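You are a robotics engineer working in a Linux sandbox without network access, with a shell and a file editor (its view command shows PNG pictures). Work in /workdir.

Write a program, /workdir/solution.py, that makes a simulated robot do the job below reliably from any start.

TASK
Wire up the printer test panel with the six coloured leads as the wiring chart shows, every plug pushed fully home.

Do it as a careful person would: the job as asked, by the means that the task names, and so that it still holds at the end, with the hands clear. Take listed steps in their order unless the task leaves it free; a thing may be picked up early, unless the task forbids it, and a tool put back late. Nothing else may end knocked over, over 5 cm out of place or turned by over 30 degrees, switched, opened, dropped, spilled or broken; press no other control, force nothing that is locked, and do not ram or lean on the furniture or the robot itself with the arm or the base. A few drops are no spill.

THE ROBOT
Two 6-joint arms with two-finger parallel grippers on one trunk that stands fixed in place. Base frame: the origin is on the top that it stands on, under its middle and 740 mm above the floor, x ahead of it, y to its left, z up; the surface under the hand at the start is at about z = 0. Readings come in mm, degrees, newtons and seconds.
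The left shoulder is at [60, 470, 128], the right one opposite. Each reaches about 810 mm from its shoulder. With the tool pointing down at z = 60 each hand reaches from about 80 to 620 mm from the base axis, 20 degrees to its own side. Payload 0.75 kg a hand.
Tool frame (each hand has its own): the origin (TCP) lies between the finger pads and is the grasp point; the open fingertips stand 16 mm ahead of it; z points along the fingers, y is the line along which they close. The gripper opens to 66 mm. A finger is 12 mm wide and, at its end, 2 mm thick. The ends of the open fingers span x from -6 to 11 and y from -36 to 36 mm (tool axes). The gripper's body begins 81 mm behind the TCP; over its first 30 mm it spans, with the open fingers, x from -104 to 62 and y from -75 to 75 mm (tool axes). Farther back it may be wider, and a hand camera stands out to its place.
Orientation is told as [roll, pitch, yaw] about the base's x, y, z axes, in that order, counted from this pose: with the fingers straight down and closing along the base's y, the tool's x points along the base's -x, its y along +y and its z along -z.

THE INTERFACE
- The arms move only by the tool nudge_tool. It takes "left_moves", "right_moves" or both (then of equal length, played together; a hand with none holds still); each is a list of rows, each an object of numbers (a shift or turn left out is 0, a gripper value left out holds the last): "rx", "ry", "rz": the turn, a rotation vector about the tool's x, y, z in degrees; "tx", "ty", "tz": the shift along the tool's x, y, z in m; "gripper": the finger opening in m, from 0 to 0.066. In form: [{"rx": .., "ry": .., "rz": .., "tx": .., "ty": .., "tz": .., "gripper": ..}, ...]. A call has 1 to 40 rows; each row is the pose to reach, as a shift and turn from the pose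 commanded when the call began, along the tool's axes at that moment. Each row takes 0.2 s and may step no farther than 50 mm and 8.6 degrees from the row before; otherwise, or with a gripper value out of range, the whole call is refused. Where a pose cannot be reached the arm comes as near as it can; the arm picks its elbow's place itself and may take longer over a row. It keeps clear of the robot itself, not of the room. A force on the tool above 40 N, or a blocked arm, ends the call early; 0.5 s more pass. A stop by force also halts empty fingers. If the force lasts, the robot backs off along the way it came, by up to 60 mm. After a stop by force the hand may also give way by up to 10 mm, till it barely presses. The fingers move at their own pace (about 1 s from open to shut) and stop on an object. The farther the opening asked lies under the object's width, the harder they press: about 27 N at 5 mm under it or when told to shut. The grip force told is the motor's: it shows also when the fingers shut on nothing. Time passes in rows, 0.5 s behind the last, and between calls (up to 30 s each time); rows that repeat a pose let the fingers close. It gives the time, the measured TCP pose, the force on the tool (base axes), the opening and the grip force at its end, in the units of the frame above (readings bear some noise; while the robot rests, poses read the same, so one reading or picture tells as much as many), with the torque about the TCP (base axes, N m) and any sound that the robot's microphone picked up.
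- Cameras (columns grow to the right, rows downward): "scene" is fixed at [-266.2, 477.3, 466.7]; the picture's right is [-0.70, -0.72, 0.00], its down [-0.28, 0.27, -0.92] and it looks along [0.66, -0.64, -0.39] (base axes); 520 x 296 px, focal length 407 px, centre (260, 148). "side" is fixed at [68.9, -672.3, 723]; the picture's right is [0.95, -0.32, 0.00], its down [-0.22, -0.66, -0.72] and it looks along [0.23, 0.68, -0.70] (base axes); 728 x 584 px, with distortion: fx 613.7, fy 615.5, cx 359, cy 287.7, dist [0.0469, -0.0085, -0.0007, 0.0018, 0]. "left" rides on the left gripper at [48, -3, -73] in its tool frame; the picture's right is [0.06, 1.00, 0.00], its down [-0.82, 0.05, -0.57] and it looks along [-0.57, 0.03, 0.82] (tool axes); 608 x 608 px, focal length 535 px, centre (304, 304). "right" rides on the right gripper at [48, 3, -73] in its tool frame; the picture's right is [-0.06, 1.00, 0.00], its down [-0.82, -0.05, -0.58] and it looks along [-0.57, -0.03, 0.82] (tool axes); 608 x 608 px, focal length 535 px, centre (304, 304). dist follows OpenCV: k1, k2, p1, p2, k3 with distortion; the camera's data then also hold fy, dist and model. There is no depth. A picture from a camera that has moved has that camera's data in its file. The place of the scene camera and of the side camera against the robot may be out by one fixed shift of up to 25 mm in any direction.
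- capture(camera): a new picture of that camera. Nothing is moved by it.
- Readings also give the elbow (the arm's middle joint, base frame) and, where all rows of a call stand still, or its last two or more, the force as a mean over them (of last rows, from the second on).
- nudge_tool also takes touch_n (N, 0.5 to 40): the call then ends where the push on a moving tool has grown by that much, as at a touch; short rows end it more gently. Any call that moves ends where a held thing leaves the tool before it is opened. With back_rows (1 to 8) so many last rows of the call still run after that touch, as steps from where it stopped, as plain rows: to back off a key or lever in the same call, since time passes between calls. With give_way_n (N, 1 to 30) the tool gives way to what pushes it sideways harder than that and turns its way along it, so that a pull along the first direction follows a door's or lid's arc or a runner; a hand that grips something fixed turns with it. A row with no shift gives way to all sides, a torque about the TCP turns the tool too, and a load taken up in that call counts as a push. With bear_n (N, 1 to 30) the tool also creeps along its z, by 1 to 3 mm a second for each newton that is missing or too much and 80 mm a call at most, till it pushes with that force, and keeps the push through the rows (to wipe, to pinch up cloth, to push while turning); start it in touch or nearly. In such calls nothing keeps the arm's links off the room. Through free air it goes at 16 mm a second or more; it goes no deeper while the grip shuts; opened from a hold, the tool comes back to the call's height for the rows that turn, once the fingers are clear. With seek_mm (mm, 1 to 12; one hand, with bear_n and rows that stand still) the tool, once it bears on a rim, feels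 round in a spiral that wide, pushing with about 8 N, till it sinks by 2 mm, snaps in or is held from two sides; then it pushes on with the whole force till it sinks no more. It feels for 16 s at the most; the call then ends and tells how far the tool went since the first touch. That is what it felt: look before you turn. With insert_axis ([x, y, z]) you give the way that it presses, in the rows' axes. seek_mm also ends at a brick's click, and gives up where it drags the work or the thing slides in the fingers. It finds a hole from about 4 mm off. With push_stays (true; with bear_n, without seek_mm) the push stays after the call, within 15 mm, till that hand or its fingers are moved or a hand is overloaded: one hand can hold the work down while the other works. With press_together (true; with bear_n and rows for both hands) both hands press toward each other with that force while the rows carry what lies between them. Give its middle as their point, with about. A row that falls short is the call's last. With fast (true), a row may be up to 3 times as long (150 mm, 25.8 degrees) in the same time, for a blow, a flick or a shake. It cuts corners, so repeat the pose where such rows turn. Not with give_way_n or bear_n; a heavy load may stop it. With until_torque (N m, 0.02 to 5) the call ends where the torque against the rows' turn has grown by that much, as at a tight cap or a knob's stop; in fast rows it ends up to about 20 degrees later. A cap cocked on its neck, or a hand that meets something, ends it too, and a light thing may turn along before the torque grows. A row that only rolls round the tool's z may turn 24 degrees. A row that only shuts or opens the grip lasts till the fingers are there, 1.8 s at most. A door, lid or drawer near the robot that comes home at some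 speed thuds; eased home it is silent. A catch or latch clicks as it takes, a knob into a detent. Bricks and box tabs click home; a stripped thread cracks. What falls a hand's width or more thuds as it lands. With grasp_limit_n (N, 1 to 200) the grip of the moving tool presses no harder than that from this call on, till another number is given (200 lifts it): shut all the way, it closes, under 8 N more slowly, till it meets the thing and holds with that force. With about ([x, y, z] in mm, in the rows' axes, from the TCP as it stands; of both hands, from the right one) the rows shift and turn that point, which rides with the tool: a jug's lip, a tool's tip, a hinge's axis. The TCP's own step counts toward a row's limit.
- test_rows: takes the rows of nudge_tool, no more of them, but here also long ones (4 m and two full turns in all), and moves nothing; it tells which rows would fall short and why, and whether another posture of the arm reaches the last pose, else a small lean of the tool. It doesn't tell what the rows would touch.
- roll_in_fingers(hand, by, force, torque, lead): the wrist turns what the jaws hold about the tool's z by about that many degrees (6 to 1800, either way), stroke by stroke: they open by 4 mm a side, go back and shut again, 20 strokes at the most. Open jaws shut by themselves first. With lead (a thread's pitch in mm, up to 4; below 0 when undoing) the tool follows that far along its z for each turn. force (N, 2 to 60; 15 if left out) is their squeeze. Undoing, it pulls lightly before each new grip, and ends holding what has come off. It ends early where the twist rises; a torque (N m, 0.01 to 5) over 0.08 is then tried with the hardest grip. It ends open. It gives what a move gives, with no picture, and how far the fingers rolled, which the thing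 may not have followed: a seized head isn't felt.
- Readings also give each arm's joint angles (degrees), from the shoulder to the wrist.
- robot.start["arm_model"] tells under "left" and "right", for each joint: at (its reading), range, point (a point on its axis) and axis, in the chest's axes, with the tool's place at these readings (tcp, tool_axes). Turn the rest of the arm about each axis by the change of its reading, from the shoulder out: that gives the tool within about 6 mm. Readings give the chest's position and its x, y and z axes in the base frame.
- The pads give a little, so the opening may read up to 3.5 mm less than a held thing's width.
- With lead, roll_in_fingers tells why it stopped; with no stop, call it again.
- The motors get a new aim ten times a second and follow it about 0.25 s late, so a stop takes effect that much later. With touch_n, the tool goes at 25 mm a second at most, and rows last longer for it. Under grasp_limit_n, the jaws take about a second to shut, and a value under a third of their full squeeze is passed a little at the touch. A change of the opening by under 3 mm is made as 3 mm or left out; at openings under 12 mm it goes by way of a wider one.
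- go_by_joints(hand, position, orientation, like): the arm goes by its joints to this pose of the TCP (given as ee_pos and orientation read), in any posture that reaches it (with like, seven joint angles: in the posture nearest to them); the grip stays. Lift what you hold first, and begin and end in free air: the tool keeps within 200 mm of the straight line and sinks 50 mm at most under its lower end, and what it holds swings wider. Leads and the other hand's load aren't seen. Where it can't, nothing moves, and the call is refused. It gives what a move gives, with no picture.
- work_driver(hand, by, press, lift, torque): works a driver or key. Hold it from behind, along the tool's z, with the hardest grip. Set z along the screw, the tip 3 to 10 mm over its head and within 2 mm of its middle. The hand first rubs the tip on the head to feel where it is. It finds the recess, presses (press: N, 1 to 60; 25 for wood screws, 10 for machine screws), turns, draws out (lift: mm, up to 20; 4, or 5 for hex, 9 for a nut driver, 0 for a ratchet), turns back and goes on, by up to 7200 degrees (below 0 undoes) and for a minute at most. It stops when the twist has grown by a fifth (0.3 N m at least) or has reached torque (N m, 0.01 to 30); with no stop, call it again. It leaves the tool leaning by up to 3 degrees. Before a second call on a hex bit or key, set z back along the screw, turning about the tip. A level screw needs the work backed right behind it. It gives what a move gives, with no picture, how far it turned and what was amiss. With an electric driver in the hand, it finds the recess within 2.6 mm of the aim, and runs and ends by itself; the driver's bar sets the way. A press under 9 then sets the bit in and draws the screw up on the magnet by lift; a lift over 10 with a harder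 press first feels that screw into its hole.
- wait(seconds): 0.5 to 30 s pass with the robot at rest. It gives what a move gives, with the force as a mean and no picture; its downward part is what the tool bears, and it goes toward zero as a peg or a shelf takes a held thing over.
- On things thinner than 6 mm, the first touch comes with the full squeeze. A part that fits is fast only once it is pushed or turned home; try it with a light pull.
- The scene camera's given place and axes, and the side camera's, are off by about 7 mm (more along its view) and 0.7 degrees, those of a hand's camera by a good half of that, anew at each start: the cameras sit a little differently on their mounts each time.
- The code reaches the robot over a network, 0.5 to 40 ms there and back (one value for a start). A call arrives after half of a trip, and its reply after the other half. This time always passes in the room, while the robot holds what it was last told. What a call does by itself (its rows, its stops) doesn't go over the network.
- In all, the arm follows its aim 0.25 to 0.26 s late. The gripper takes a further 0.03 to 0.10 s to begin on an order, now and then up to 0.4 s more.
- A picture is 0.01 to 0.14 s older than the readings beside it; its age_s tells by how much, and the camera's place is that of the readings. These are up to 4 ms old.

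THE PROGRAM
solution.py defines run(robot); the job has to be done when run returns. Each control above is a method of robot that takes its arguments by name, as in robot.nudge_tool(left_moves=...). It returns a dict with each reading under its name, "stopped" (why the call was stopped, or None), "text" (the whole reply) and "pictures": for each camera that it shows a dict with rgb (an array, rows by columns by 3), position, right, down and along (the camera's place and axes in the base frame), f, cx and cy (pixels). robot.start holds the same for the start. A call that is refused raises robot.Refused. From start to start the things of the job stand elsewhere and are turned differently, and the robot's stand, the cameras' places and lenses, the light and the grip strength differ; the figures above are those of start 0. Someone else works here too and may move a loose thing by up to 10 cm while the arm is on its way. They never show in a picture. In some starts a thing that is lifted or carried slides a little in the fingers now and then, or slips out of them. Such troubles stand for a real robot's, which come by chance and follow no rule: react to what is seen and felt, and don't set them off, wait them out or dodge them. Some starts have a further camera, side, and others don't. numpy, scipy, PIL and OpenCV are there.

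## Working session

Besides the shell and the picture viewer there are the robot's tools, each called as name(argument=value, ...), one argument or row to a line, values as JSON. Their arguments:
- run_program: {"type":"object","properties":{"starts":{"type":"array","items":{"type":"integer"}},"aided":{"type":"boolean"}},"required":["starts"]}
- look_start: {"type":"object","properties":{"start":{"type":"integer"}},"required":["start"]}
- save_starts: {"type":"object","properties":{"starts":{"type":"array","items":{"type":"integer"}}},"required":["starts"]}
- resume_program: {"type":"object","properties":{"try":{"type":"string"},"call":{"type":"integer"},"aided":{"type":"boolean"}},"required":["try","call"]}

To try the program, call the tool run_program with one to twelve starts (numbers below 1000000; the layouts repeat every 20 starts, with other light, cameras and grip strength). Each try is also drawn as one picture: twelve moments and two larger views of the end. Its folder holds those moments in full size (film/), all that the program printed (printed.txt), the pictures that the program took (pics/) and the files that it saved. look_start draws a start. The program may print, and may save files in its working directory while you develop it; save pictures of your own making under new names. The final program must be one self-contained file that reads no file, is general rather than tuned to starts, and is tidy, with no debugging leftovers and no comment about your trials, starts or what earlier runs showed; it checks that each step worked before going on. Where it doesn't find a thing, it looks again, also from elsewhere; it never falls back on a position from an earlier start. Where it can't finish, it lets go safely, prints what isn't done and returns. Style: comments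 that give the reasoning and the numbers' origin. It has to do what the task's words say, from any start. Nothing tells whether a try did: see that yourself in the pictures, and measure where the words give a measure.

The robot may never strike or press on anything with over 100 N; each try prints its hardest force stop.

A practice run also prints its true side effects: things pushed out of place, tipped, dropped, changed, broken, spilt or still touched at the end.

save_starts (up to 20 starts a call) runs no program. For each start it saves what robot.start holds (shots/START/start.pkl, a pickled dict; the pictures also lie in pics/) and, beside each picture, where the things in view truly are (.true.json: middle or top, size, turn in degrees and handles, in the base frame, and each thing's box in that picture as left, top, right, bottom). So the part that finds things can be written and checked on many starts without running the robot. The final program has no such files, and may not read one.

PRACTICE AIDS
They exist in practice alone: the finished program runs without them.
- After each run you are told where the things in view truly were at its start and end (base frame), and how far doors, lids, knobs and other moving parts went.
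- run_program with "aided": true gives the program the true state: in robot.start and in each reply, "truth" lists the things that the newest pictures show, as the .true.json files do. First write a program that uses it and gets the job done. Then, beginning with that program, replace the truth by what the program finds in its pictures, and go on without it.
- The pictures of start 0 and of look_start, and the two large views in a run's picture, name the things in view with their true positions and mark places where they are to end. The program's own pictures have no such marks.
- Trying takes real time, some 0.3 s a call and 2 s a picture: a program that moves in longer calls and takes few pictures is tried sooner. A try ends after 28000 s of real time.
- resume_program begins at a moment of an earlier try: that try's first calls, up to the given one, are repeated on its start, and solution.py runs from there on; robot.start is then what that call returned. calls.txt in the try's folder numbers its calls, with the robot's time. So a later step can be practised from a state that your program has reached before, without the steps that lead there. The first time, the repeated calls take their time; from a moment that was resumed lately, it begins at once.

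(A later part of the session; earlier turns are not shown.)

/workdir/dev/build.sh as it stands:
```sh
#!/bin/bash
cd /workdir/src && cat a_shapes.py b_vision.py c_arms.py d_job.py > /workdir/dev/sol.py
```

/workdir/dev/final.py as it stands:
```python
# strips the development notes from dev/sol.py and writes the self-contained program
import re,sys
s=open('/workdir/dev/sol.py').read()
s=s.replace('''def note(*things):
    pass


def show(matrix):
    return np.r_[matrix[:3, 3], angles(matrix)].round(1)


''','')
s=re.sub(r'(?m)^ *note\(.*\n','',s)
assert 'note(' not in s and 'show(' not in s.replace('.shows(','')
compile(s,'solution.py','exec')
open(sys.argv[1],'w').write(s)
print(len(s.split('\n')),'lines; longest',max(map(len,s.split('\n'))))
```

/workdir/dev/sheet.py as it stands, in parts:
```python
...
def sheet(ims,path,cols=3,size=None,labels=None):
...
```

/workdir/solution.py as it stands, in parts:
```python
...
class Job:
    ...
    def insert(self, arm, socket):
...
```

```bash
cd /workdir && for r in runs/023_*; do echo $r; awk '/FAULT.*short/{f=1; printf "  %s %s %s %s:", $1,$3,$4,$5; next} f&&$2=="down"{printf " down %s %s %s %s",$3,$4,$5,$6} f&&$2=="push"{printf " (%s %s)",$3,$4} f&&$2=="SEATED"{print " ->",$(NF-3); f=0}' $r/log.txt; grep SEATED $r/log.txt | tail -12 | awk '{printf "%s ",$(NF-3)} END{print ""}'; done; grep -A22 "FAULT.* out" runs/023_start200/log.txt | cut -c1-150
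```

```text
runs/023_start12
  140 device Y short: down [-0.9 0.8 -0.8 -0.2 (7 6.8) (12 7.0) (17 7.0) (21 7.0) -> 7.7
  213 control box X: down [-0.2 0.4 1.3 -0.3 (7 5.8) (12 6.0) (17 6.3) (21 6.5) (25 6.7) (29 6.5) -> 7.3
  310 control box Z: down [-0.6 -1. -1.6 -0.2 (7 6.6) (12 6.7) (17 6.6) (21 6.7) (25 6.7) (29 6.7) -> 7.3
  386 device X short: down [-1.3 1.6 -1.1 0.2 (7 6.6) (12 6.7) (17 6.6) (21 6.4) (25 6.4) (29 6.5) -> 7.7
  537 control box FAN: down [-0.8 -0.9 -0.1 -0.1 (7 6.6) (12 6.6) (17 6.6) (21 6.8) (25 6.9) -> 7.3
  608 device FAN short: down [ 0.9 -0. 1.1 (7 6.4) (12 6.1) (17 5.9) (21 5.9) (25 5.9) (29 5.9) -> 7.6
  688 control box STOP: down [-0.5 -1. 0.1 0. (7 6.3) (12 6.1) (17 6.1) (21 5.9) (25 5.9) (29 6.1) -> 7.4
  850 device E short: down [-1.1 -1.3 -0.8 -0.2 (7 6.6) (12 6.7) (17 6.8) (21 6.9) -> 7.6
7.5 7.5 7.8 7.3 7.2 7.3 7.3 7.2 7.1 7.4 7.3 7.6 
runs/023_start14
  438 control box FAN: down [ 1.2 -2.2 -0.4 (7 6.5) (12 6.5) (17 6.3) (21 6.2) (25 6.3) (29 6.3) -> 7.2
  509 device FAN short: down [-0.2 2.7 0.9 0.3 (7 6.3) (12 6.4) (17 6.3) (21 6.3) (25 6.5) (29 6.6) -> 7.6
7.5 7.4 7.5 7.2 7.1 7.3 7.1 7.0 7.3 7.5 7.4 7.6 
runs/023_start19
  137 device Y short: down [-1.5 1.3 0.2 0.2 (7 6.1) (12 6.1) (17 5.9) (21 5.8) (25 5.7) (29 5.7) -> 7.9
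  222 control box X: down [-0.5 0.8 -0.4 -0.2 (7 6.6) (12 6.6) (17 6.6) (21 6.5) (25 6.5) (29 6.5) -> 7.6
  298 control box Z: down [-0.3 2. -3.2 0.4 (7 6.9) (12 7.1) (17 7.5) (21 7.5) -> 7.7
  490 control box FAN: down [-0.3 -1.3 -1.6 -0.3 (7 6.4) (12 6.4) (17 6.3) (21 6.3) (25 6.4) (29 6.1) -> 7.4
  565 device FAN short: down [-1.4 -0.2 -1.4 0. (7 6.3) (12 6.0) (17 5.8) (21 5.7) (25 5.6) (29 5.5) -> 7.8
  685 control box E: down [-0.3 -0.1 1.2 0.5 (7 6.5) (12 6.4) (17 6.4) (21 6.6) (25 6.5) (29 6.4) -> 7.3
7.7 7.7 7.6 7.4 7.2 7.3 7.3 7.1 7.5 7.7 7.7 7.6 
runs/023_start200
  132 device Y short: down [-0.6 0.4 -2.6 0. (7 6.6) (12 6.7) (17 6.7) (21 6.8) -> 7.8
  238 control box X: down [-0.4 1.2 -0.2 0.2 (7 6.7) (12 7.1) (17 7.1) (21 7.0) -> 7.4
  470 control box FAN: down [-1.1 -2.1 -2.7 -0.2 (7 6.6) (12 6.9) (17 6.8) (21 6.7) (25 6.6) (29 6.6) -> 7.3
  551 device FAN short: down [-1.9 -0. -2.9 -0. (7 6.3) (12 6.1) (17 6.2) (21 5.9) (25 5.9) (29 6.0) -> 7.9
  675 control box E: down [-0.5 -2.6 -2.7 -0.2 (7 6.4) (12 6.7) (17 6.6) (21 6.6) (25 6.6) (29 6.2) -> 7.4
7.6 7.5 7.4 7.4 7.3 7.4 7.4 7.1 7.3 7.5 7.4 7.6 
200 FAULT control box X out
202 SETBACK control box X drawn out for the test
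206   sight right 253 1.0 surprise 0.5
208   held [ 4.  -0.3  0.6 -0.   2.9  0.4] 91 0.87 14.8
211   sight right 322 1.0 surprise 0.9
213 BRACE [-110. -126.] [-112.3 -128.1   -0.6] [-2.2 -1.1  9.2]
214   brace [-112.2 -128.1   -0.7] [ 8.   0.3 15.8]
216   held [ 3.6 -0.3  0.5  0.1  1.7  0.3] 108 1.0 14.8
216   sight left 176 0.97 surprise 0.5
216 LINE [-25.3   0.1  12.8] fix [-0.2  0.2 -0.1  0.   0.   0. ]
218   held [ 3.5 -0.3  0.5  0.2  1.7  0.4] 106 0.98 14.8
218   sight left 154 1.0 surprise 1.1
218 LINE [-14.5  -2.    0.5] fix [-0.2  0.2 -0.6 -0.1 -0.2 -0.2]
219   near [-8.3  0.5  0.3]
220   near [-4.3  0.2 -0. ]
222   held [ 3.6 -0.3  0.5  0.   0.7  0.5] 92 1.0 14.8
222   touch [ 0.7  0.4 -0.2] [-2.6  3.8 -1. ]
224   held [ 3.6 -0.3  0.5  0.   0.5  0.5] 92 1.0 14.8
224   touch [ 2.5  0.6 -0.2] [-5.9  4.1 -0.6]
226   held [ 3.7 -0.3  0.5  0.   0.2  0.4] 93 1.0 14.8
226   push 7 3.5 [ 3.8  0.1 -0.1] [-7.9  0.5  0.1] [ 7.8  0.2 18. ] [-108.3 -132.4   14.8]
228   held [ 3.7 -0.3  0.5  0.1  0.2  0.4] 93 1.0 14.8
228   push 12 3.7 [ 4.2 -0.3 -0.2] [-12.5  -0.8   0.6] [ 7.3 -0.5 17.5] [-108.3 -132.4   14.8]
```

```bash
cd /workdir && grep -B8 "SEATED.* 6\.[0-7] " runs/023_*/log.txt | grep "push\|SEATED" | cut -c1-170; bash dev/build.sh && python3 dev/final.py /workdir/solution.py && cp solution.py tmp/final_v5.py && diff tmp/final_v4.py solution.py; grep -n "^import\|^from\|open(" solution.py
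```

```text
runs/023_start12/log.txt-201   push 7 2.5 [ 2.8  0.1 -0.3] [-8.6  1.2 -0.3] [ 6.5  0.6 19. ] [-109.  -132.9   15. ]
runs/023_start12/log.txt-203   push 12 3.5 [ 4.  -0.  -0.3] [-12.9  -0.5  -1.4] [ 6.9  0.7 19. ] [-109.1 -132.9   15. ]
runs/023_start12/log.txt-205   push 17 6.9 [ 7.6 -0.1 -0. ] [-17.2  -1.1  -1.1] [ 7.2 -0.6 19.1] [-109.1 -132.9   15. ]
runs/023_start12/log.txt-207   push 21 6.9 [ 7.8  0.1 -0.1] [-20.5   4.4  -2.7] [ 6.4  0.4 19.5] [-109.2 -132.9   15. ]
runs/023_start12/log.txt:213 SEATED control box X 6.3 78 1.0 184.0
runs/023_start200/log.txt-739   push 17 2.6 [ 3.3  0.1 -0.2] [-17.3   0.6   2.2] [ 8.9 -3.6 19.6] [-110.    20.4   15.1]
runs/023_start200/log.txt-741   push 21 3.2 [ 3.9  0.1 -0.2] [-18.6   1.7   2. ] [ 9.4 -3.  19.4] [-110.    20.4   15.1]
runs/023_start200/log.txt-743   push 25 4.7 [ 5.5  0.3 -0.3] [-18.1   3.2   0.2] [10.1 -4.3 18.8] [-110.1   20.4   15.1]
runs/023_start200/log.txt-745   push 29 6.1 [ 6.9  0.5 -0.2] [-18.9   1.8  -1.8] [ 9.2 -3.3 18.4] [-110.1   20.4   15.1]
runs/023_start200/log.txt:751 SEATED device STOP 6.7 87 1.0 254.0
1423 lines; longest 100
554a555,557
> # By the readings, a resting shoulder hangs 1.1 degrees under its command. Aims count from the
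> # hanging arm, so this has to be allowed for wherever the robot sets its command anew.
> HANG = np.radians([0, 1.1, 0, 0, 0, 0])
686,687c689,690
<                 for arm in self.rig.arms:  # a stop resets the commands of both
<                     arm.aim, arm.aim_known = arm.read_pose(), False
---
>                 for arm in self.rig.arms:  # a stop sets the commands of both to their readings
>                     arm.aim, arm.aim_known = arm.chain.forward(arm.joints() + HANG)[0], False
747c750
<             self.aim = self.read_pose()
---
>             aim, command = self.read_pose(), self.chain.forward(self.joints() - HANG)[0]
749,751c752,754
<                 "go_by_joints", hand=self.side, position=self.aim[:3, 3].tolist(),
<                 orientation=angles(self.aim @ DOWN).tolist(), like=self.posture)
<             self.aim_known = True
---
>                 "go_by_joints", hand=self.side, position=command[:3, 3].tolist(),
>                 orientation=angles(command @ DOWN).tolist(), like=self.posture)
>             self.aim, self.aim_known = aim, True
808,809c811,814
< # A plug meets its catch about 2.5 deep and then jumps to within 1 of home; a look is good to 0.5.
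< SNAP, HOME = 4.5, NOSE - 1.0
---
> # A plug meets its catch about 2.5 deep. Past it, it may still stop up to 2 short of the face.
> SNAP = 4.5
> LOOK_ERROR = 0.5  # two pixels, from where the depth is gauged
> HOME = NOSE - LOOK_ERROR
857a863
>         self.pushed_again = set()
1068a1075,1077
>     def in_socket(self, plug):
>         return any(distance(plug, plugged(socket)) < NOSE for socket in self.filled)
> 
1071a1081,1082
>         if self.in_socket(plug):  # the panel then places it better than its own outline does
>             return plug
1108c1119
<         self.inspect(arm)
---
>         self.inspect(arm, nose=not self.in_socket(plug))
1244,1245c1255,1256
<         """Pushes harder step by step till the plug has snapped in, then once more and firmly. The
<         tool keeps to the line through the given pose, however the plug turns in the fingers."""
---
>         """Pushes harder step by step till the plug has snapped in, then firmly till it is home.
>         The tool keeps to the line through the given pose, however the plug turns in the fingers."""
1257c1268
<             if snapped and force > 20:
---
>             if snapped and force > (20 if depth > HOME else 25):
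1283a1295
>         self.pushed_again.add(socket)
1318c1330,1331
<             if depth > HOME:
---
>             # After a second firm push, a hair that still seems to be missing is the look's error.
>             if depth > HOME - LOOK_ERROR * (socket in self.pushed_again):
8:import itertools
9:from collections import namedtuple
11:import cv2
12:import numpy as np
13:from numpy.linalg import inv, norm
14:from scipy.spatial.transform import Rotation
```

run_program(
  starts=[301,323,345,367,389,411],
)

```text
start 301: the program ran to its end; ended at 686 s after 616 calls; force stops 0; side effects: none; picture: runs/024_start301/film.png
truly, at the start (base frame, mm): red lead middle [267.0, 109.0, 15.0]; red lead plug middle [352.0, 136.0, 17.0], turned -91.0 degrees; red lead plug middle [351.0, 78.0, 17.0], turned -91.0 degrees; green lead middle [265.0, -15.0, 15.0]; green lead plug middle [350.0, 12.0, 17.0], turned -91.0 degrees; green lead plug middle [349.0, -45.0, 17.0], turned -91.0 degrees; blue lead middle [268.0, 233.0, 15.0]; blue lead plug middle [354.0, 260.0, 17.0], turned -91.0 degrees; blue lead plug middle [353.0, 202.0, 17.0], turned -91.0 degrees; yellow lead middle [260.0, -387.0, 15.0]; yellow lead plug middle [345.0, -359.0, 17.0], turned -91.0 degrees; yellow lead plug middle [344.0, -417.0, 17.0], turned -91.0 degrees; white lead middle [263.0, -139.0, 15.0]; white lead plug middle [348.0, -111.0, 17.0], turned -91.0 degrees; white lead plug middle [348.0, -169.0, 17.0], turned -91.0 degrees; orange lead middle [262.0, -263.0, 15.0]
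truly, at the end (base frame, mm): red lead middle [349.0, 131.0, 25.0]; red lead plug middle [404.0, 255.0, 32.0], turned -89.0 degrees; red lead plug middle [401.0, 6.0, 32.0], turned -94.0 degrees; green lead middle [333.0, 75.0, 22.0]; green lead plug middle [403.0, 175.0, 32.0], turned -89.0 degrees; green lead plug middle [401.0, -28.0, 32.0], turned -93.0 degrees; blue lead middle [323.0, 18.0, 23.0]; blue lead plug middle [402.0, 96.0, 32.0], turned -89.0 degrees; blue lead plug middle [400.0, -62.0, 32.0], turned -92.0 degrees; yellow lead middle [321.0, -174.0, 23.0]; yellow lead plug middle [400.0, -96.0, 32.0], turned -90.0 degrees; yellow lead plug middle [398.0, -254.0, 32.0], turned -91.0 degrees; white lead middle [329.0, -232.0, 22.0]; white lead plug middle [399.0, -131.0, 32.0], turned -88.0 degrees; white lead plug middle [397.0, -334.0, 32.0], turned -92.0 degrees; orange lead middle [344.0, -288.0, 26.0]
Chart: X red, Y green, Z blue, E yellow, FAN white, STOP orange
All twelve plugs are home.

start 323: the program ran to its end; ended at 652 s after 588 calls; force stops 0; side effects: none; picture: runs/024_start323/film.png
truly, at the start (base frame, mm): red lead middle [250.0, 111.0, 15.0]; red lead plug middle [335.0, 140.0, 17.0], turned -90.0 degrees; red lead plug middle [334.0, 82.0, 17.0], turned -90.0 degrees; green lead middle [250.0, -13.0, 15.0]; green lead plug middle [334.0, 16.0, 17.0], turned -90.0 degrees; green lead plug middle [334.0, -42.0, 17.0], turned -90.0 degrees; blue lead middle [250.0, 235.0, 15.0]; blue lead plug middle [335.0, 264.0, 17.0], turned -90.0 degrees; blue lead plug middle [335.0, 206.0, 17.0], turned -90.0 degrees; yellow lead middle [249.0, -385.0, 15.0]; yellow lead plug middle [333.0, -356.0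, 17.0], turned -90.0 degrees; yellow lead plug middle [333.0, -414.0, 17.0], turned -90.0 degrees; white lead middle [249.0, -137.0, 15.0]; white lead plug middle [334.0, -108.0, 17.0], turned -90.0 degrees; white lead plug middle [334.0, -166.0, 17.0], turned -90.0 degrees; orange lead middle [249.0, -261.0, 15.0]
truly, at the end (base frame, mm): red lead middle [331.0, 134.0, 25.0]; red lead plug middle [386.0, 259.0, 32.0], turned -88.0 degrees; red lead plug middle [385.0, 10.0, 32.0], turned -93.0 degrees; green lead middle [316.0, 78.0, 22.0]; green lead plug middle [386.0, 179.0, 32.0], turned -88.0 degrees; green lead plug middle [385.0, -24.0, 32.0], turned -93.0 degrees; blue lead middle [307.0, 21.0, 23.0]; blue lead plug middle [386.0, 99.0, 32.0], turned -89.0 degrees; blue lead plug middle [385.0, -58.0, 32.0], turned -92.0 degrees; yellow lead middle [308.0, -172.0, 23.0]; yellow lead plug middle [385.0, -93.0, 32.0], turned -90.0 degrees; yellow lead plug middle [385.0, -251.0, 32.0], turned -90.0 degrees; white lead middle [316.0, -228.0, 22.0]; white lead plug middle [385.0, -127.0, 32.0], turned -89.0 degrees; white lead plug middle [385.0, -331.0, 32.0], turned -91.0 degrees; orange lead middle [332.0, -285.0, 26.0]
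Chart: X red, Y green, Z blue, E yellow, FAN white, STOP orange
All twelve plugs are home.

start 345: the program ran to its end; ended at 652 s after 596 calls; force stops 0; side effects: none; picture: runs/024_start345/film.png
truly, at the start (base frame, mm): red lead middle [266.0, 200.0, 15.0]; red lead plug middle [350.0, 231.0, 17.0], turned -88.0 degrees; red lead plug middle [352.0, 173.0, 17.0], turned -88.0 degrees; green lead middle [270.0, 75.0, 15.0]; green lead plug middle [354.0, 107.0, 17.0], turned -88.0 degrees; green lead plug middle [355.0, 49.0, 17.0], turned -88.0 degrees; blue lead middle [262.0, 323.0, 15.0]; blue lead plug middle [346.0, 354.0, 17.0], turned -88.0 degrees; blue lead plug middle [348.0, 296.0, 17.0], turned -88.0 degrees; yellow lead middle [281.0, -297.0, 15.0]; yellow lead plug middle [365.0, -265.0, 17.0], turned -88.0 degrees; yellow lead plug middle [367.0, -323.0, 17.0], turned -88.0 degrees; white lead middle [274.0, -49.0, 15.0]; white lead plug middle [357.0, -17.0, 17.0], turned -88.0 degrees; white lead plug middle [359.0, -75.0, 17.0], turned -88.0 degrees; orange lead middle [278.0, -173.0, 15.0]
truly, at the end (base frame, mm): red lead middle [347.0, 225.0, 25.0]; red lead plug middle [397.0, 352.0, 32.0], turned -86.0 degrees; red lead plug middle [405.0, 103.0, 32.0], turned -91.0 degrees; green lead middle [333.0, 169.0, 22.0]; green lead plug middle [400.0, 272.0, 32.0], turned -86.0 degrees; green lead plug middle [406.0, 69.0, 32.0], turned -93.0 degrees; blue lead middle [327.0, 112.0, 23.0]; blue lead plug middle [402.0, 192.0, 32.0], turned -87.0 degrees; blue lead plug middle [407.0, 35.0, 32.0], turned -90.0 degrees; yellow lead middle [333.0, -82.0, 23.0]; yellow lead plug middle [408.0, 0.0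, 32.0], turned -85.0 degrees; yellow lead plug middle [413.0, -158.0, 32.0], turned -89.0 degrees; white lead middle [344.0, -137.0, 22.0]; white lead plug middle [409.0, -34.0, 32.0], turned -88.0 degrees; white lead plug middle [415.0, -237.0, 32.0], turned -89.0 degrees; orange lead middle [361.0, -194.0, 26.0]
Chart: X red, Y green, Z blue, E yellow, FAN white, STOP orange
All twelve plugs are home.

start 367: the program ran to its end; ended at 681 s after 630 calls; force stops 0; side effects: none; picture: runs/024_start367/film.png
truly, at the start (base frame, mm): red lead middle [226.0, 192.0, 15.0]; red lead plug middle [308.0, 228.0, 17.0], turned -85.0 degrees; red lead plug middle [314.0, 171.0, 17.0], turned -85.0 degrees; green lead middle [238.0, 68.0, 15.0]; green lead plug middle [320.0, 105.0, 17.0], turned -85.0 degrees; green lead plug middle [325.0, 47.0, 17.0], turned -85.0 degrees; blue lead middle [215.0, 315.0, 15.0]; blue lead plug middle [297.0, 352.0, 17.0], turned -85.0 degrees; blue lead plug middle [302.0, 294.0, 17.0], turned -85.0 degrees; yellow lead middle [273.0, -302.0, 15.0]; yellow lead plug middle [355.0, -265.0, 17.0], turned -85.0 degrees; yellow lead plug middle [360.0, -323.0, 17.0], turned -85.0 degrees; white lead middle [250.0, -55.0, 15.0]; white lead plug middle [331.0, -18.0, 17.0], turned -85.0 degrees; white lead plug middle [337.0, -76.0, 17.0], turned -85.0 degrees; orange lead middle [262.0, -179.0, 15.0]
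truly, at the end (base frame, mm): red lead middle [306.0, 223.0, 25.0]; red lead plug middle [348.0, 353.0, 32.0], turned -82.0 degrees; red lead plug middle [371.0, 105.0, 32.0], turned -88.0 degrees; green lead middle [296.0, 166.0, 22.0]; green lead plug middle [356.0, 273.0, 32.0], turned -82.0 degrees; green lead plug middle [375.0, 71.0, 32.0], turned -88.0 degrees; blue lead middle [293.0, 109.0, 23.0]; blue lead plug middle [363.0, 194.0, 32.0], turned -83.0 degrees; blue lead plug middle [378.0, 37.0, 32.0], turned -86.0 degrees; yellow lead middle [312.0, -84.0, 23.0]; yellow lead plug middle [381.0, 2.0, 32.0], turned -84.0 degrees; yellow lead plug middle [396.0, -155.0, 32.0], turned -85.0 degrees; white lead middle [326.0, -139.0, 22.0]; white lead plug middle [384.0, -31.0, 32.0], turned -84.0 degrees; white lead plug middle [404.0, -234.0, 32.0], turned -85.0 degrees; orange lead middle [347.0, -194.0, 26.0]
Chart: X red, Y green, Z blue, E yellow, FAN white, STOP orange
All twelve plugs are home.

start 389: the program ran to its end; ended at 727 s after 647 calls; force stops 0; side effects: none; picture: runs/024_start389/film.png
truly, at the start (base frame, mm): red lead middle [277.0, 113.0, 15.0]; red lead plug middle [363.0, 140.0, 17.0], turned -91.0 degrees; red lead plug middle [362.0, 82.0, 17.0], turned -91.0 degrees; green lead middle [276.0, -12.0, 15.0]; green lead plug middle [361.0, 16.0, 17.0], turned -91.0 degrees; green lead plug middle [360.0, -42.0, 17.0], turned -91.0 degrees; blue lead middle [279.0, 236.0, 15.0]; blue lead plug middle [365.0, 263.0, 17.0], turned -91.0 degrees; blue lead plug middle [364.0, 206.0, 17.0], turned -91.0 degrees; yellow lead middle [269.0, -384.0, 15.0]; yellow lead plug middle [354.0, -356.0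, 17.0], turned -91.0 degrees; yellow lead plug middle [353.0, -414.0, 17.0], turned -91.0 degrees; white lead middle [273.0, -136.0, 15.0]; white lead plug middle [358.0, -108.0, 17.0], turned -91.0 degrees; white lead plug middle [357.0, -166.0, 17.0], turned -91.0 degrees; orange lead middle [271.0, -260.0, 15.0]
truly, at the end (base frame, mm): red lead middle [359.0, 134.0, 25.0]; red lead plug middle [416.0, 258.0, 32.0], turned -88.0 degrees; red lead plug middle [411.0, 9.0, 32.0], turned -94.0 degrees; green lead middle [344.0, 78.0, 22.0]; green lead plug middle [414.0, 178.0, 32.0], turned -89.0 degrees; green lead plug middle [411.0, -25.0, 32.0], turned -93.0 degrees; blue lead middle [334.0, 22.0, 23.0]; blue lead plug middle [413.0, 98.0, 32.0], turned -90.0 degrees; blue lead plug middle [410.0, -59.0, 32.0], turned -93.0 degrees; yellow lead middle [331.0, -172.0, 23.0]; yellow lead plug middle [410.0, -94.0, 32.0], turned -90.0 degrees; yellow lead plug middle [408.0, -252.0, 32.0], turned -91.0 degrees; white lead middle [339.0, -228.0, 22.0]; white lead plug middle [409.0, -128.0, 32.0], turned -89.0 degrees; white lead plug middle [406.0, -331.0, 32.0], turned -92.0 degrees; orange lead middle [354.0, -285.0, 26.0]
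Chart: X red, Y green, Z blue, E yellow, FAN white, STOP orange
All twelve plugs are home.

start 411: the program ran to its end; ended at 661 s after 605 calls; force stops 0; side effects: none; picture: runs/024_start411/film.png
truly, at the start (base frame, mm): red lead middle [230.0, 212.0, 15.0]; red lead plug middle [316.0, 237.0, 17.0], turned -92.0 degrees; red lead plug middle [314.0, 179.0, 17.0], turned -92.0 degrees; green lead middle [227.0, 87.0, 15.0]; green lead plug middle [312.0, 114.0, 17.0], turned -92.0 degrees; green lead plug middle [311.0, 56.0, 17.0], turned -92.0 degrees; blue lead middle [234.0, 335.0, 15.0]; blue lead plug middle [320.0, 361.0, 17.0], turned -92.0 degrees; blue lead plug middle [318.0, 303.0, 17.0], turned -92.0 degrees; yellow lead middle [216.0, -285.0, 15.0]; yellow lead plug middle [302.0, -258.0, 17.0], turned -92.0 degrees; yellow lead plug middle [300.0, -316.0, 17.0], turned -92.0 degrees; white lead middle [223.0, -37.0, 15.0]; white lead plug middle [309.0, -10.0, 17.0], turned -92.0 degrees; white lead plug middle [307.0, -68.0, 17.0], turned -92.0 degrees; orange lead middle [220.0, -161.0, 15.0]
truly, at the end (base frame, mm): red lead middle [313.0, 232.0, 25.0]; red lead plug middle [371.0, 356.0, 32.0], turned -89.0 degrees; red lead plug middle [363.0, 107.0, 32.0], turned -94.0 degrees; green lead middle [296.0, 176.0, 22.0]; green lead plug middle [368.0, 276.0, 32.0], turned -90.0 degrees; green lead plug middle [362.0, 73.0, 32.0], turned -95.0 degrees; blue lead middle [286.0, 120.0, 23.0]; blue lead plug middle [366.0, 196.0, 32.0], turned -90.0 degrees; blue lead plug middle [362.0, 39.0, 32.0], turned -93.0 degrees; yellow lead middle [281.0, -73.0, 23.0]; yellow lead plug middle [361.0, 4.0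, 32.0], turned -91.0 degrees; yellow lead plug middle [356.0, -154.0, 32.0], turned -92.0 degrees; white lead middle [288.0, -130.0, 22.0]; white lead plug middle [360.0, -30.0, 32.0], turned -91.0 degrees; white lead plug middle [354.0, -234.0, 32.0], turned -92.0 degrees; orange lead middle [303.0, -187.0, 26.0]
Chart: X red, Y green, Z blue, E yellow, FAN white, STOP orange
All twelve plugs are home.
```

```bash
cd /workdir && cmp solution.py tmp/final_v5.py && cat > dev/endsheet.py <<'E'
# endsheet.py NNN : the last twelve close-ups of each try, one row a try
import sys,glob; sys.path.insert(0,'/workdir/dev')
import cv2,numpy as np; from sheet import sheet
ims=[];lab=[]
for d in sorted(glob.glob(f'/workdir/runs/{sys.argv[1]}_*')):
    fs=sorted(glob.glob(d+'/pics/*.png'),key=lambda f:int(f.split('/')[-1].split('_')[0]))[-12:][::-1]
    for k,f in enumerate(fs):
        ims.append(cv2.imread(f)[::-1,::-1,::-1][375:595,225:385]); lab.append(d.split('start')[-1] if k==0 else '')
sheet(ims,'/workdir/tmp/a.png',12,(160,220),lab)
E
python3 dev/endsheet.py 024
```

```text
(no output)
```

View /workdir/tmp/a.png

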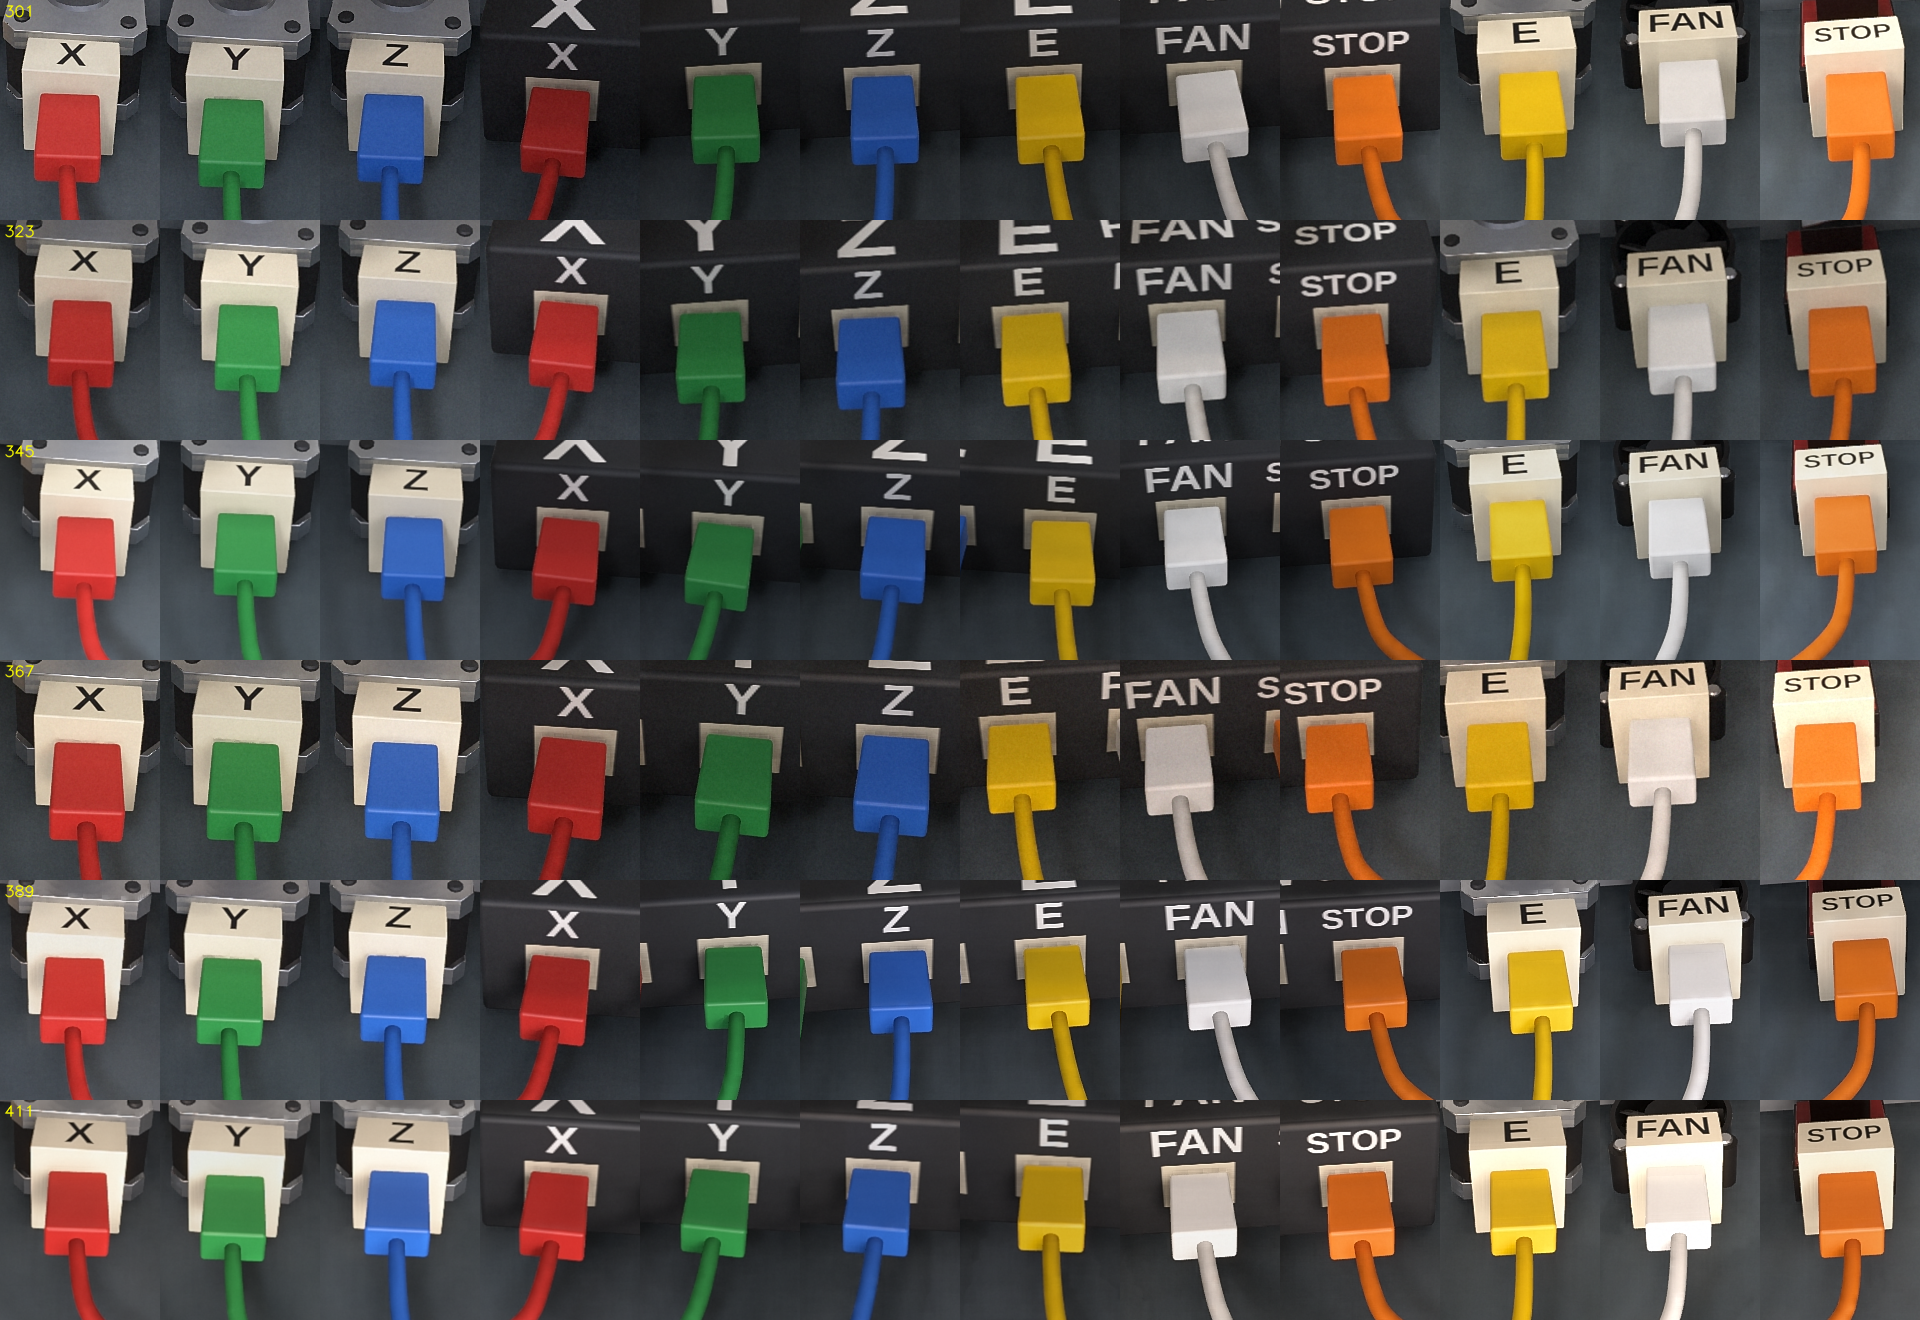

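run_program(
  starts=[422,446,456,477,498,519],
)

```text
start 422: the program ran to its end; ended at 699 s after 607 calls; force stops 0; side effects: none; picture: runs/025_start422/film.png
truly, at the start (base frame, mm): red lead middle [244.0, 102.0, 15.0]; red lead plug middle [328.0, 133.0, 17.0], turned -88.0 degrees; red lead plug middle [330.0, 75.0, 17.0], turned -88.0 degrees; green lead middle [248.0, -22.0, 15.0]; green lead plug middle [332.0, 9.0, 17.0], turned -88.0 degrees; green lead plug middle [333.0, -48.0, 17.0], turned -88.0 degrees; blue lead middle [240.0, 226.0, 15.0]; blue lead plug middle [324.0, 257.0, 17.0], turned -88.0 degrees; blue lead plug middle [326.0, 199.0, 17.0], turned -88.0 degrees; yellow lead middle [259.0, -394.0, 15.0]; yellow lead plug middle [343.0, -362.0, 17.0], turned -88.0 degrees; yellow lead plug middle [345.0, -420.0, 17.0], turned -88.0 degrees; white lead middle [252.0, -146.0, 15.0]; white lead plug middle [335.0, -114.0, 17.0], turned -88.0 degrees; white lead plug middle [337.0, -172.0, 17.0], turned -88.0 degrees; orange lead middle [256.0, -270.0, 15.0]
truly, at the end (base frame, mm): red lead middle [324.0, 128.0, 25.0]; red lead plug middle [375.0, 255.0, 32.0], turned -86.0 degrees; red lead plug middle [383.0, 6.0, 32.0], turned -91.0 degrees; green lead middle [311.0, 71.0, 22.0]; green lead plug middle [377.0, 175.0, 32.0], turned -86.0 degrees; green lead plug middle [384.0, -29.0, 32.0], turned -91.0 degrees; blue lead middle [304.0, 16.0, 23.0]; blue lead plug middle [380.0, 95.0, 32.0], turned -87.0 degrees; blue lead plug middle [385.0, -62.0, 32.0], turned -92.0 degrees; yellow lead middle [311.0, -178.0, 23.0]; yellow lead plug middle [386.0, -97.0, 32.0], turned -88.0 degrees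; yellow lead plug middle [391.0, -255.0, 32.0], turned -89.0 degrees; white lead middle [322.0, -235.0, 22.0]; white lead plug middle [387.0, -131.0, 32.0], turned -87.0 degrees; white lead plug middle [394.0, -335.0, 32.0], turned -89.0 degrees; orange lead middle [340.0, -291.0, 26.0]
Chart: X red, Y green, Z blue, E yellow, FAN white, STOP orange
All twelve plugs are home.

start 446: the program ran to its end; ended at 710 s after 615 calls; force stops 0; side effects: none; picture: runs/025_start446/film.png
truly, at the start (base frame, mm): red lead middle [265.0, 105.0, 15.0]; red lead plug middle [350.0, 131.0, 17.0], turned -91.0 degrees; red lead plug middle [349.0, 73.0, 17.0], turned -91.0 degrees; green lead middle [262.0, -20.0, 15.0]; green lead plug middle [347.0, 8.0, 17.0], turned -91.0 degrees; green lead plug middle [346.0, -50.0, 17.0], turned -91.0 degrees; blue lead middle [267.0, 228.0, 15.0]; blue lead plug middle [353.0, 255.0, 17.0], turned -91.0 degrees; blue lead plug middle [352.0, 197.0, 17.0], turned -91.0 degrees; yellow lead middle [254.0, -392.0, 15.0]; yellow lead plug middle [340.0, -364.0, 17.0], turned -91.0 degrees; yellow lead plug middle [338.0, -422.0, 17.0], turned -91.0 degrees; white lead middle [260.0, -144.0, 15.0]; white lead plug middle [345.0, -116.0, 17.0], turned -91.0 degrees; white lead plug middle [344.0, -174.0, 17.0], turned -91.0 degrees; orange lead middle [257.0, -268.0, 15.0]
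truly, at the end (base frame, mm): red lead middle [347.0, 126.0, 25.0]; red lead plug middle [404.0, 250.0, 32.0], turned -88.0 degrees; red lead plug middle [398.0, 1.0, 32.0], turned -94.0 degrees; green lead middle [331.0, 70.0, 22.0]; green lead plug middle [402.0, 170.0, 32.0], turned -89.0 degrees; green lead plug middle [398.0, -33.0, 32.0], turned -94.0 degrees; blue lead middle [321.0, 14.0, 23.0]; blue lead plug middle [401.0, 90.0, 32.0], turned -90.0 degrees; blue lead plug middle [397.0, -67.0, 32.0], turned -93.0 degrees; yellow lead middle [318.0, -179.0, 23.0]; yellow lead plug middle [397.0, -102.0, 32.0], turned -91.0 degrees; yellow lead plug middle [393.0, -260.0, 32.0], turned -91.0 degrees; white lead middle [325.0, -236.0, 22.0]; white lead plug middle [396.0, -136.0, 32.0], turned -90.0 degrees; white lead plug middle [392.0, -339.0, 32.0], turned -92.0 degrees; orange lead middle [340.0, -293.0, 26.0]
Chart: X red, Y green, Z blue, E yellow, FAN white, STOP orange
All twelve plugs are home.

start 456: the program ran to its end; ended at 677 s after 598 calls; force stops 0; side effects: none; picture: runs/025_start456/film.png
truly, at the start (base frame, mm): red lead middle [241.0, 155.0, 15.0]; red lead plug middle [327.0, 181.0, 17.0], turned -92.0 degrees; red lead plug middle [325.0, 123.0, 17.0], turned -92.0 degrees; green lead middle [238.0, 30.0, 15.0]; green lead plug middle [323.0, 57.0, 17.0], turned -92.0 degrees; green lead plug middle [322.0, -1.0, 17.0], turned -92.0 degrees; blue lead middle [244.0, 278.0, 15.0]; blue lead plug middle [330.0, 305.0, 17.0], turned -92.0 degrees; blue lead plug middle [328.0, 247.0, 17.0], turned -92.0 degrees; yellow lead middle [228.0, -342.0, 15.0]; yellow lead plug middle [313.0, -315.0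, 17.0], turned -92.0 degrees; yellow lead plug middle [311.0, -373.0, 17.0], turned -92.0 degrees; white lead middle [234.0, -94.0, 15.0]; white lead plug middle [320.0, -67.0, 17.0], turned -92.0 degrees; white lead plug middle [318.0, -125.0, 17.0], turned -92.0 degrees; orange lead middle [231.0, -218.0, 15.0]
truly, at the end (base frame, mm): red lead middle [323.0, 175.0, 25.0]; red lead plug middle [381.0, 299.0, 32.0], turned -89.0 degrees; red lead plug middle [374.0, 50.0, 32.0], turned -94.0 degrees; green lead middle [306.0, 120.0, 22.0]; green lead plug middle [379.0, 219.0, 32.0], turned -89.0 degrees; green lead plug middle [373.0, 16.0, 32.0], turned -96.0 degrees; blue lead middle [296.0, 64.0, 23.0]; blue lead plug middle [377.0, 139.0, 32.0], turned -89.0 degrees; blue lead plug middle [372.0, -18.0, 32.0], turned -93.0 degrees; yellow lead middle [292.0, -130.0, 23.0]; yellow lead plug middle [371.0, -53.0, 32.0], turned -90.0 degrees; yellow lead plug middle [367.0, -210.0, 32.0], turned -92.0 degrees; white lead middle [299.0, -186.0, 22.0]; white lead plug middle [371.0, -86.0, 32.0], turned -91.0 degrees; white lead plug middle [365.0, -290.0, 32.0], turned -93.0 degrees; orange lead middle [314.0, -244.0, 26.0]
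Chart: X red, Y green, Z blue, E yellow, FAN white, STOP orange
All twelve plugs are home.

start 477: the program ran to its end; ended at 669 s after 617 calls; force stops 0; side effects: none; picture: runs/025_start477/film.png
truly, at the start (base frame, mm): red lead middle [266.0, 206.0, 15.0]; red lead plug middle [351.0, 233.0, 17.0], turned -91.0 degrees; red lead plug middle [350.0, 175.0, 17.0], turned -91.0 degrees; green lead middle [263.0, 82.0, 15.0]; green lead plug middle [348.0, 109.0, 17.0], turned -91.0 degrees; green lead plug middle [347.0, 51.0, 17.0], turned -91.0 degrees; blue lead middle [268.0, 330.0, 15.0]; blue lead plug middle [354.0, 357.0, 17.0], turned -91.0 degrees; blue lead plug middle [353.0, 299.0, 17.0], turned -91.0 degrees; yellow lead middle [253.0, -290.0, 15.0]; yellow lead plug middle [339.0, -263.0, 17.0], turned -91.0 degrees; yellow lead plug middle [337.0, -321.0, 17.0], turned -91.0 degrees; white lead middle [260.0, -42.0, 15.0]; white lead plug middle [345.0, -15.0, 17.0], turned -91.0 degrees; white lead plug middle [343.0, -73.0, 17.0], turned -91.0 degrees; orange lead middle [256.0, -166.0, 15.0]
truly, at the end (base frame, mm): red lead middle [348.0, 227.0, 25.0]; red lead plug middle [405.0, 351.0, 32.0], turned -89.0 degrees; red lead plug middle [399.0, 102.0, 32.0], turned -95.0 degrees; green lead middle [332.0, 171.0, 22.0]; green lead plug middle [403.0, 271.0, 32.0], turned -89.0 degrees; green lead plug middle [398.0, 68.0, 32.0], turned -94.0 degrees; blue lead middle [321.0, 115.0, 23.0]; blue lead plug middle [401.0, 191.0, 32.0], turned -90.0 degrees; blue lead plug middle [397.0, 34.0, 32.0], turned -93.0 degrees; yellow lead middle [317.0, -78.0, 23.0]; yellow lead plug middle [397.0, -1.0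, 32.0], turned -91.0 degrees; yellow lead plug middle [393.0, -159.0, 32.0], turned -91.0 degrees; white lead middle [324.0, -135.0, 22.0]; white lead plug middle [396.0, -35.0, 32.0], turned -91.0 degrees; white lead plug middle [391.0, -238.0, 32.0], turned -92.0 degrees; orange lead middle [339.0, -192.0, 26.0]
Chart: X red, Y green, Z blue, E yellow, FAN white, STOP orange
All twelve plugs are home.

start 498: the program ran to its end; ended at 673 s after 613 calls; force stops 0; side effects: none; picture: runs/025_start498/film.png
truly, at the start (base frame, mm): red lead middle [265.0, 111.0, 15.0]; red lead plug middle [350.0, 136.0, 17.0], turned -92.0 degrees; red lead plug middle [349.0, 78.0, 17.0], turned -92.0 degrees; green lead middle [261.0, -14.0, 15.0]; green lead plug middle [347.0, 13.0, 17.0], turned -92.0 degrees; green lead plug middle [345.0, -45.0, 17.0], turned -92.0 degrees; blue lead middle [268.0, 234.0, 15.0]; blue lead plug middle [354.0, 260.0, 17.0], turned -92.0 degrees; blue lead plug middle [353.0, 202.0, 17.0], turned -92.0 degrees; yellow lead middle [249.0, -386.0, 15.0]; yellow lead plug middle [335.0, -359.0, 17.0], turned -92.0 degrees; yellow lead plug middle [333.0, -417.0, 17.0], turned -92.0 degrees; white lead middle [257.0, -138.0, 15.0]; white lead plug middle [343.0, -111.0, 17.0], turned -92.0 degrees; white lead plug middle [341.0, -169.0, 17.0], turned -92.0 degrees; orange lead middle [253.0, -262.0, 15.0]
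truly, at the end (base frame, mm): red lead middle [347.0, 131.0, 25.0]; red lead plug middle [405.0, 255.0, 32.0], turned -89.0 degrees; red lead plug middle [397.0, 6.0, 32.0], turned -95.0 degrees; green lead middle [330.0, 75.0, 22.0]; green lead plug middle [403.0, 175.0, 32.0], turned -90.0 degrees; green lead plug middle [396.0, -29.0, 32.0], turned -94.0 degrees; blue lead middle [320.0, 20.0, 23.0]; blue lead plug middle [400.0, 95.0, 32.0], turned -91.0 degrees; blue lead plug middle [395.0, -62.0, 32.0], turned -94.0 degrees; yellow lead middle [315.0, -174.0, 23.0]; yellow lead plug middle [394.0, -97.0, 32.0], turned -91.0 degrees; yellow lead plug middle [390.0, -255.0, 32.0], turned -92.0 degrees; white lead middle [322.0, -231.0, 22.0]; white lead plug middle [393.0, -131.0, 32.0], turned -91.0 degrees; white lead plug middle [387.0, -335.0, 32.0], turned -93.0 degrees; orange lead middle [336.0, -288.0, 26.0]
Chart: X red, Y green, Z blue, E yellow, FAN white, STOP orange
All twelve plugs are home.

start 519: the program ran to its end; ended at 683 s after 623 calls; force stops 0; side effects: none; picture: runs/025_start519/film.png
truly, at the start (base frame, mm): red lead middle [227.0, 102.0, 15.0]; red lead plug middle [311.0, 131.0, 17.0], turned -89.0 degrees; red lead plug middle [312.0, 73.0, 17.0], turned -89.0 degrees; green lead middle [228.0, -22.0, 15.0]; green lead plug middle [313.0, 7.0, 17.0], turned -89.0 degrees; green lead plug middle [313.0, -51.0, 17.0], turned -89.0 degrees; blue lead middle [225.0, 225.0, 15.0]; blue lead plug middle [310.0, 255.0, 17.0], turned -89.0 degrees; blue lead plug middle [311.0, 197.0, 17.0], turned -89.0 degrees; yellow lead middle [232.0, -395.0, 15.0]; yellow lead plug middle [317.0, -365.0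, 17.0], turned -89.0 degrees; yellow lead plug middle [318.0, -423.0, 17.0], turned -89.0 degrees; white lead middle [230.0, -146.0, 15.0]; white lead plug middle [314.0, -117.0, 17.0], turned -89.0 degrees; white lead plug middle [315.0, -175.0, 17.0], turned -89.0 degrees; orange lead middle [231.0, -271.0, 15.0]
truly, at the end (base frame, mm): red lead middle [308.0, 126.0, 25.0]; red lead plug middle [361.0, 251.0, 32.0], turned -87.0 degrees; red lead plug middle [364.0, 2.0, 32.0], turned -93.0 degrees; green lead middle [294.0, 69.0, 22.0]; green lead plug middle [362.0, 172.0, 32.0], turned -87.0 degrees; green lead plug middle [365.0, -32.0, 32.0], turned -92.0 degrees; blue lead middle [286.0, 13.0, 23.0]; blue lead plug middle [363.0, 92.0, 32.0], turned -88.0 degrees; yellow lead middle [289.0, -181.0, 23.0]; yellow lead plug middle [366.0, -100.0, 32.0], turned -89.0 degrees; yellow lead plug middle [368.0, -258.0, 32.0], turned -89.0 degrees; white lead middle [299.0, -237.0, 22.0]; white lead plug middle [366.0, -134.0, 32.0], turned -89.0 degrees; white lead plug middle [369.0, -338.0, 32.0], turned -90.0 degrees; orange lead middle [315.0, -294.0, 26.0]; orange lead plug middle [367.0, -168.0, 32.0], turned -89.0 degrees
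Chart: X red, Y green, Z blue, E yellow, FAN white, STOP orange
All twelve plugs are home.
```

```bash
cd /workdir && python3 dev/endsheet.py 025 && cmp solution.py tmp/final_v5.py && for r in runs/024_* runs/025_*; do cmp -s $r/solution.py solution.py && echo -n "same "; done; echo; grep -n -i "note(\|workdir\|truth\|pickle\|trial" solution.py
```

```text
same same same same same same same same same same same same 
```

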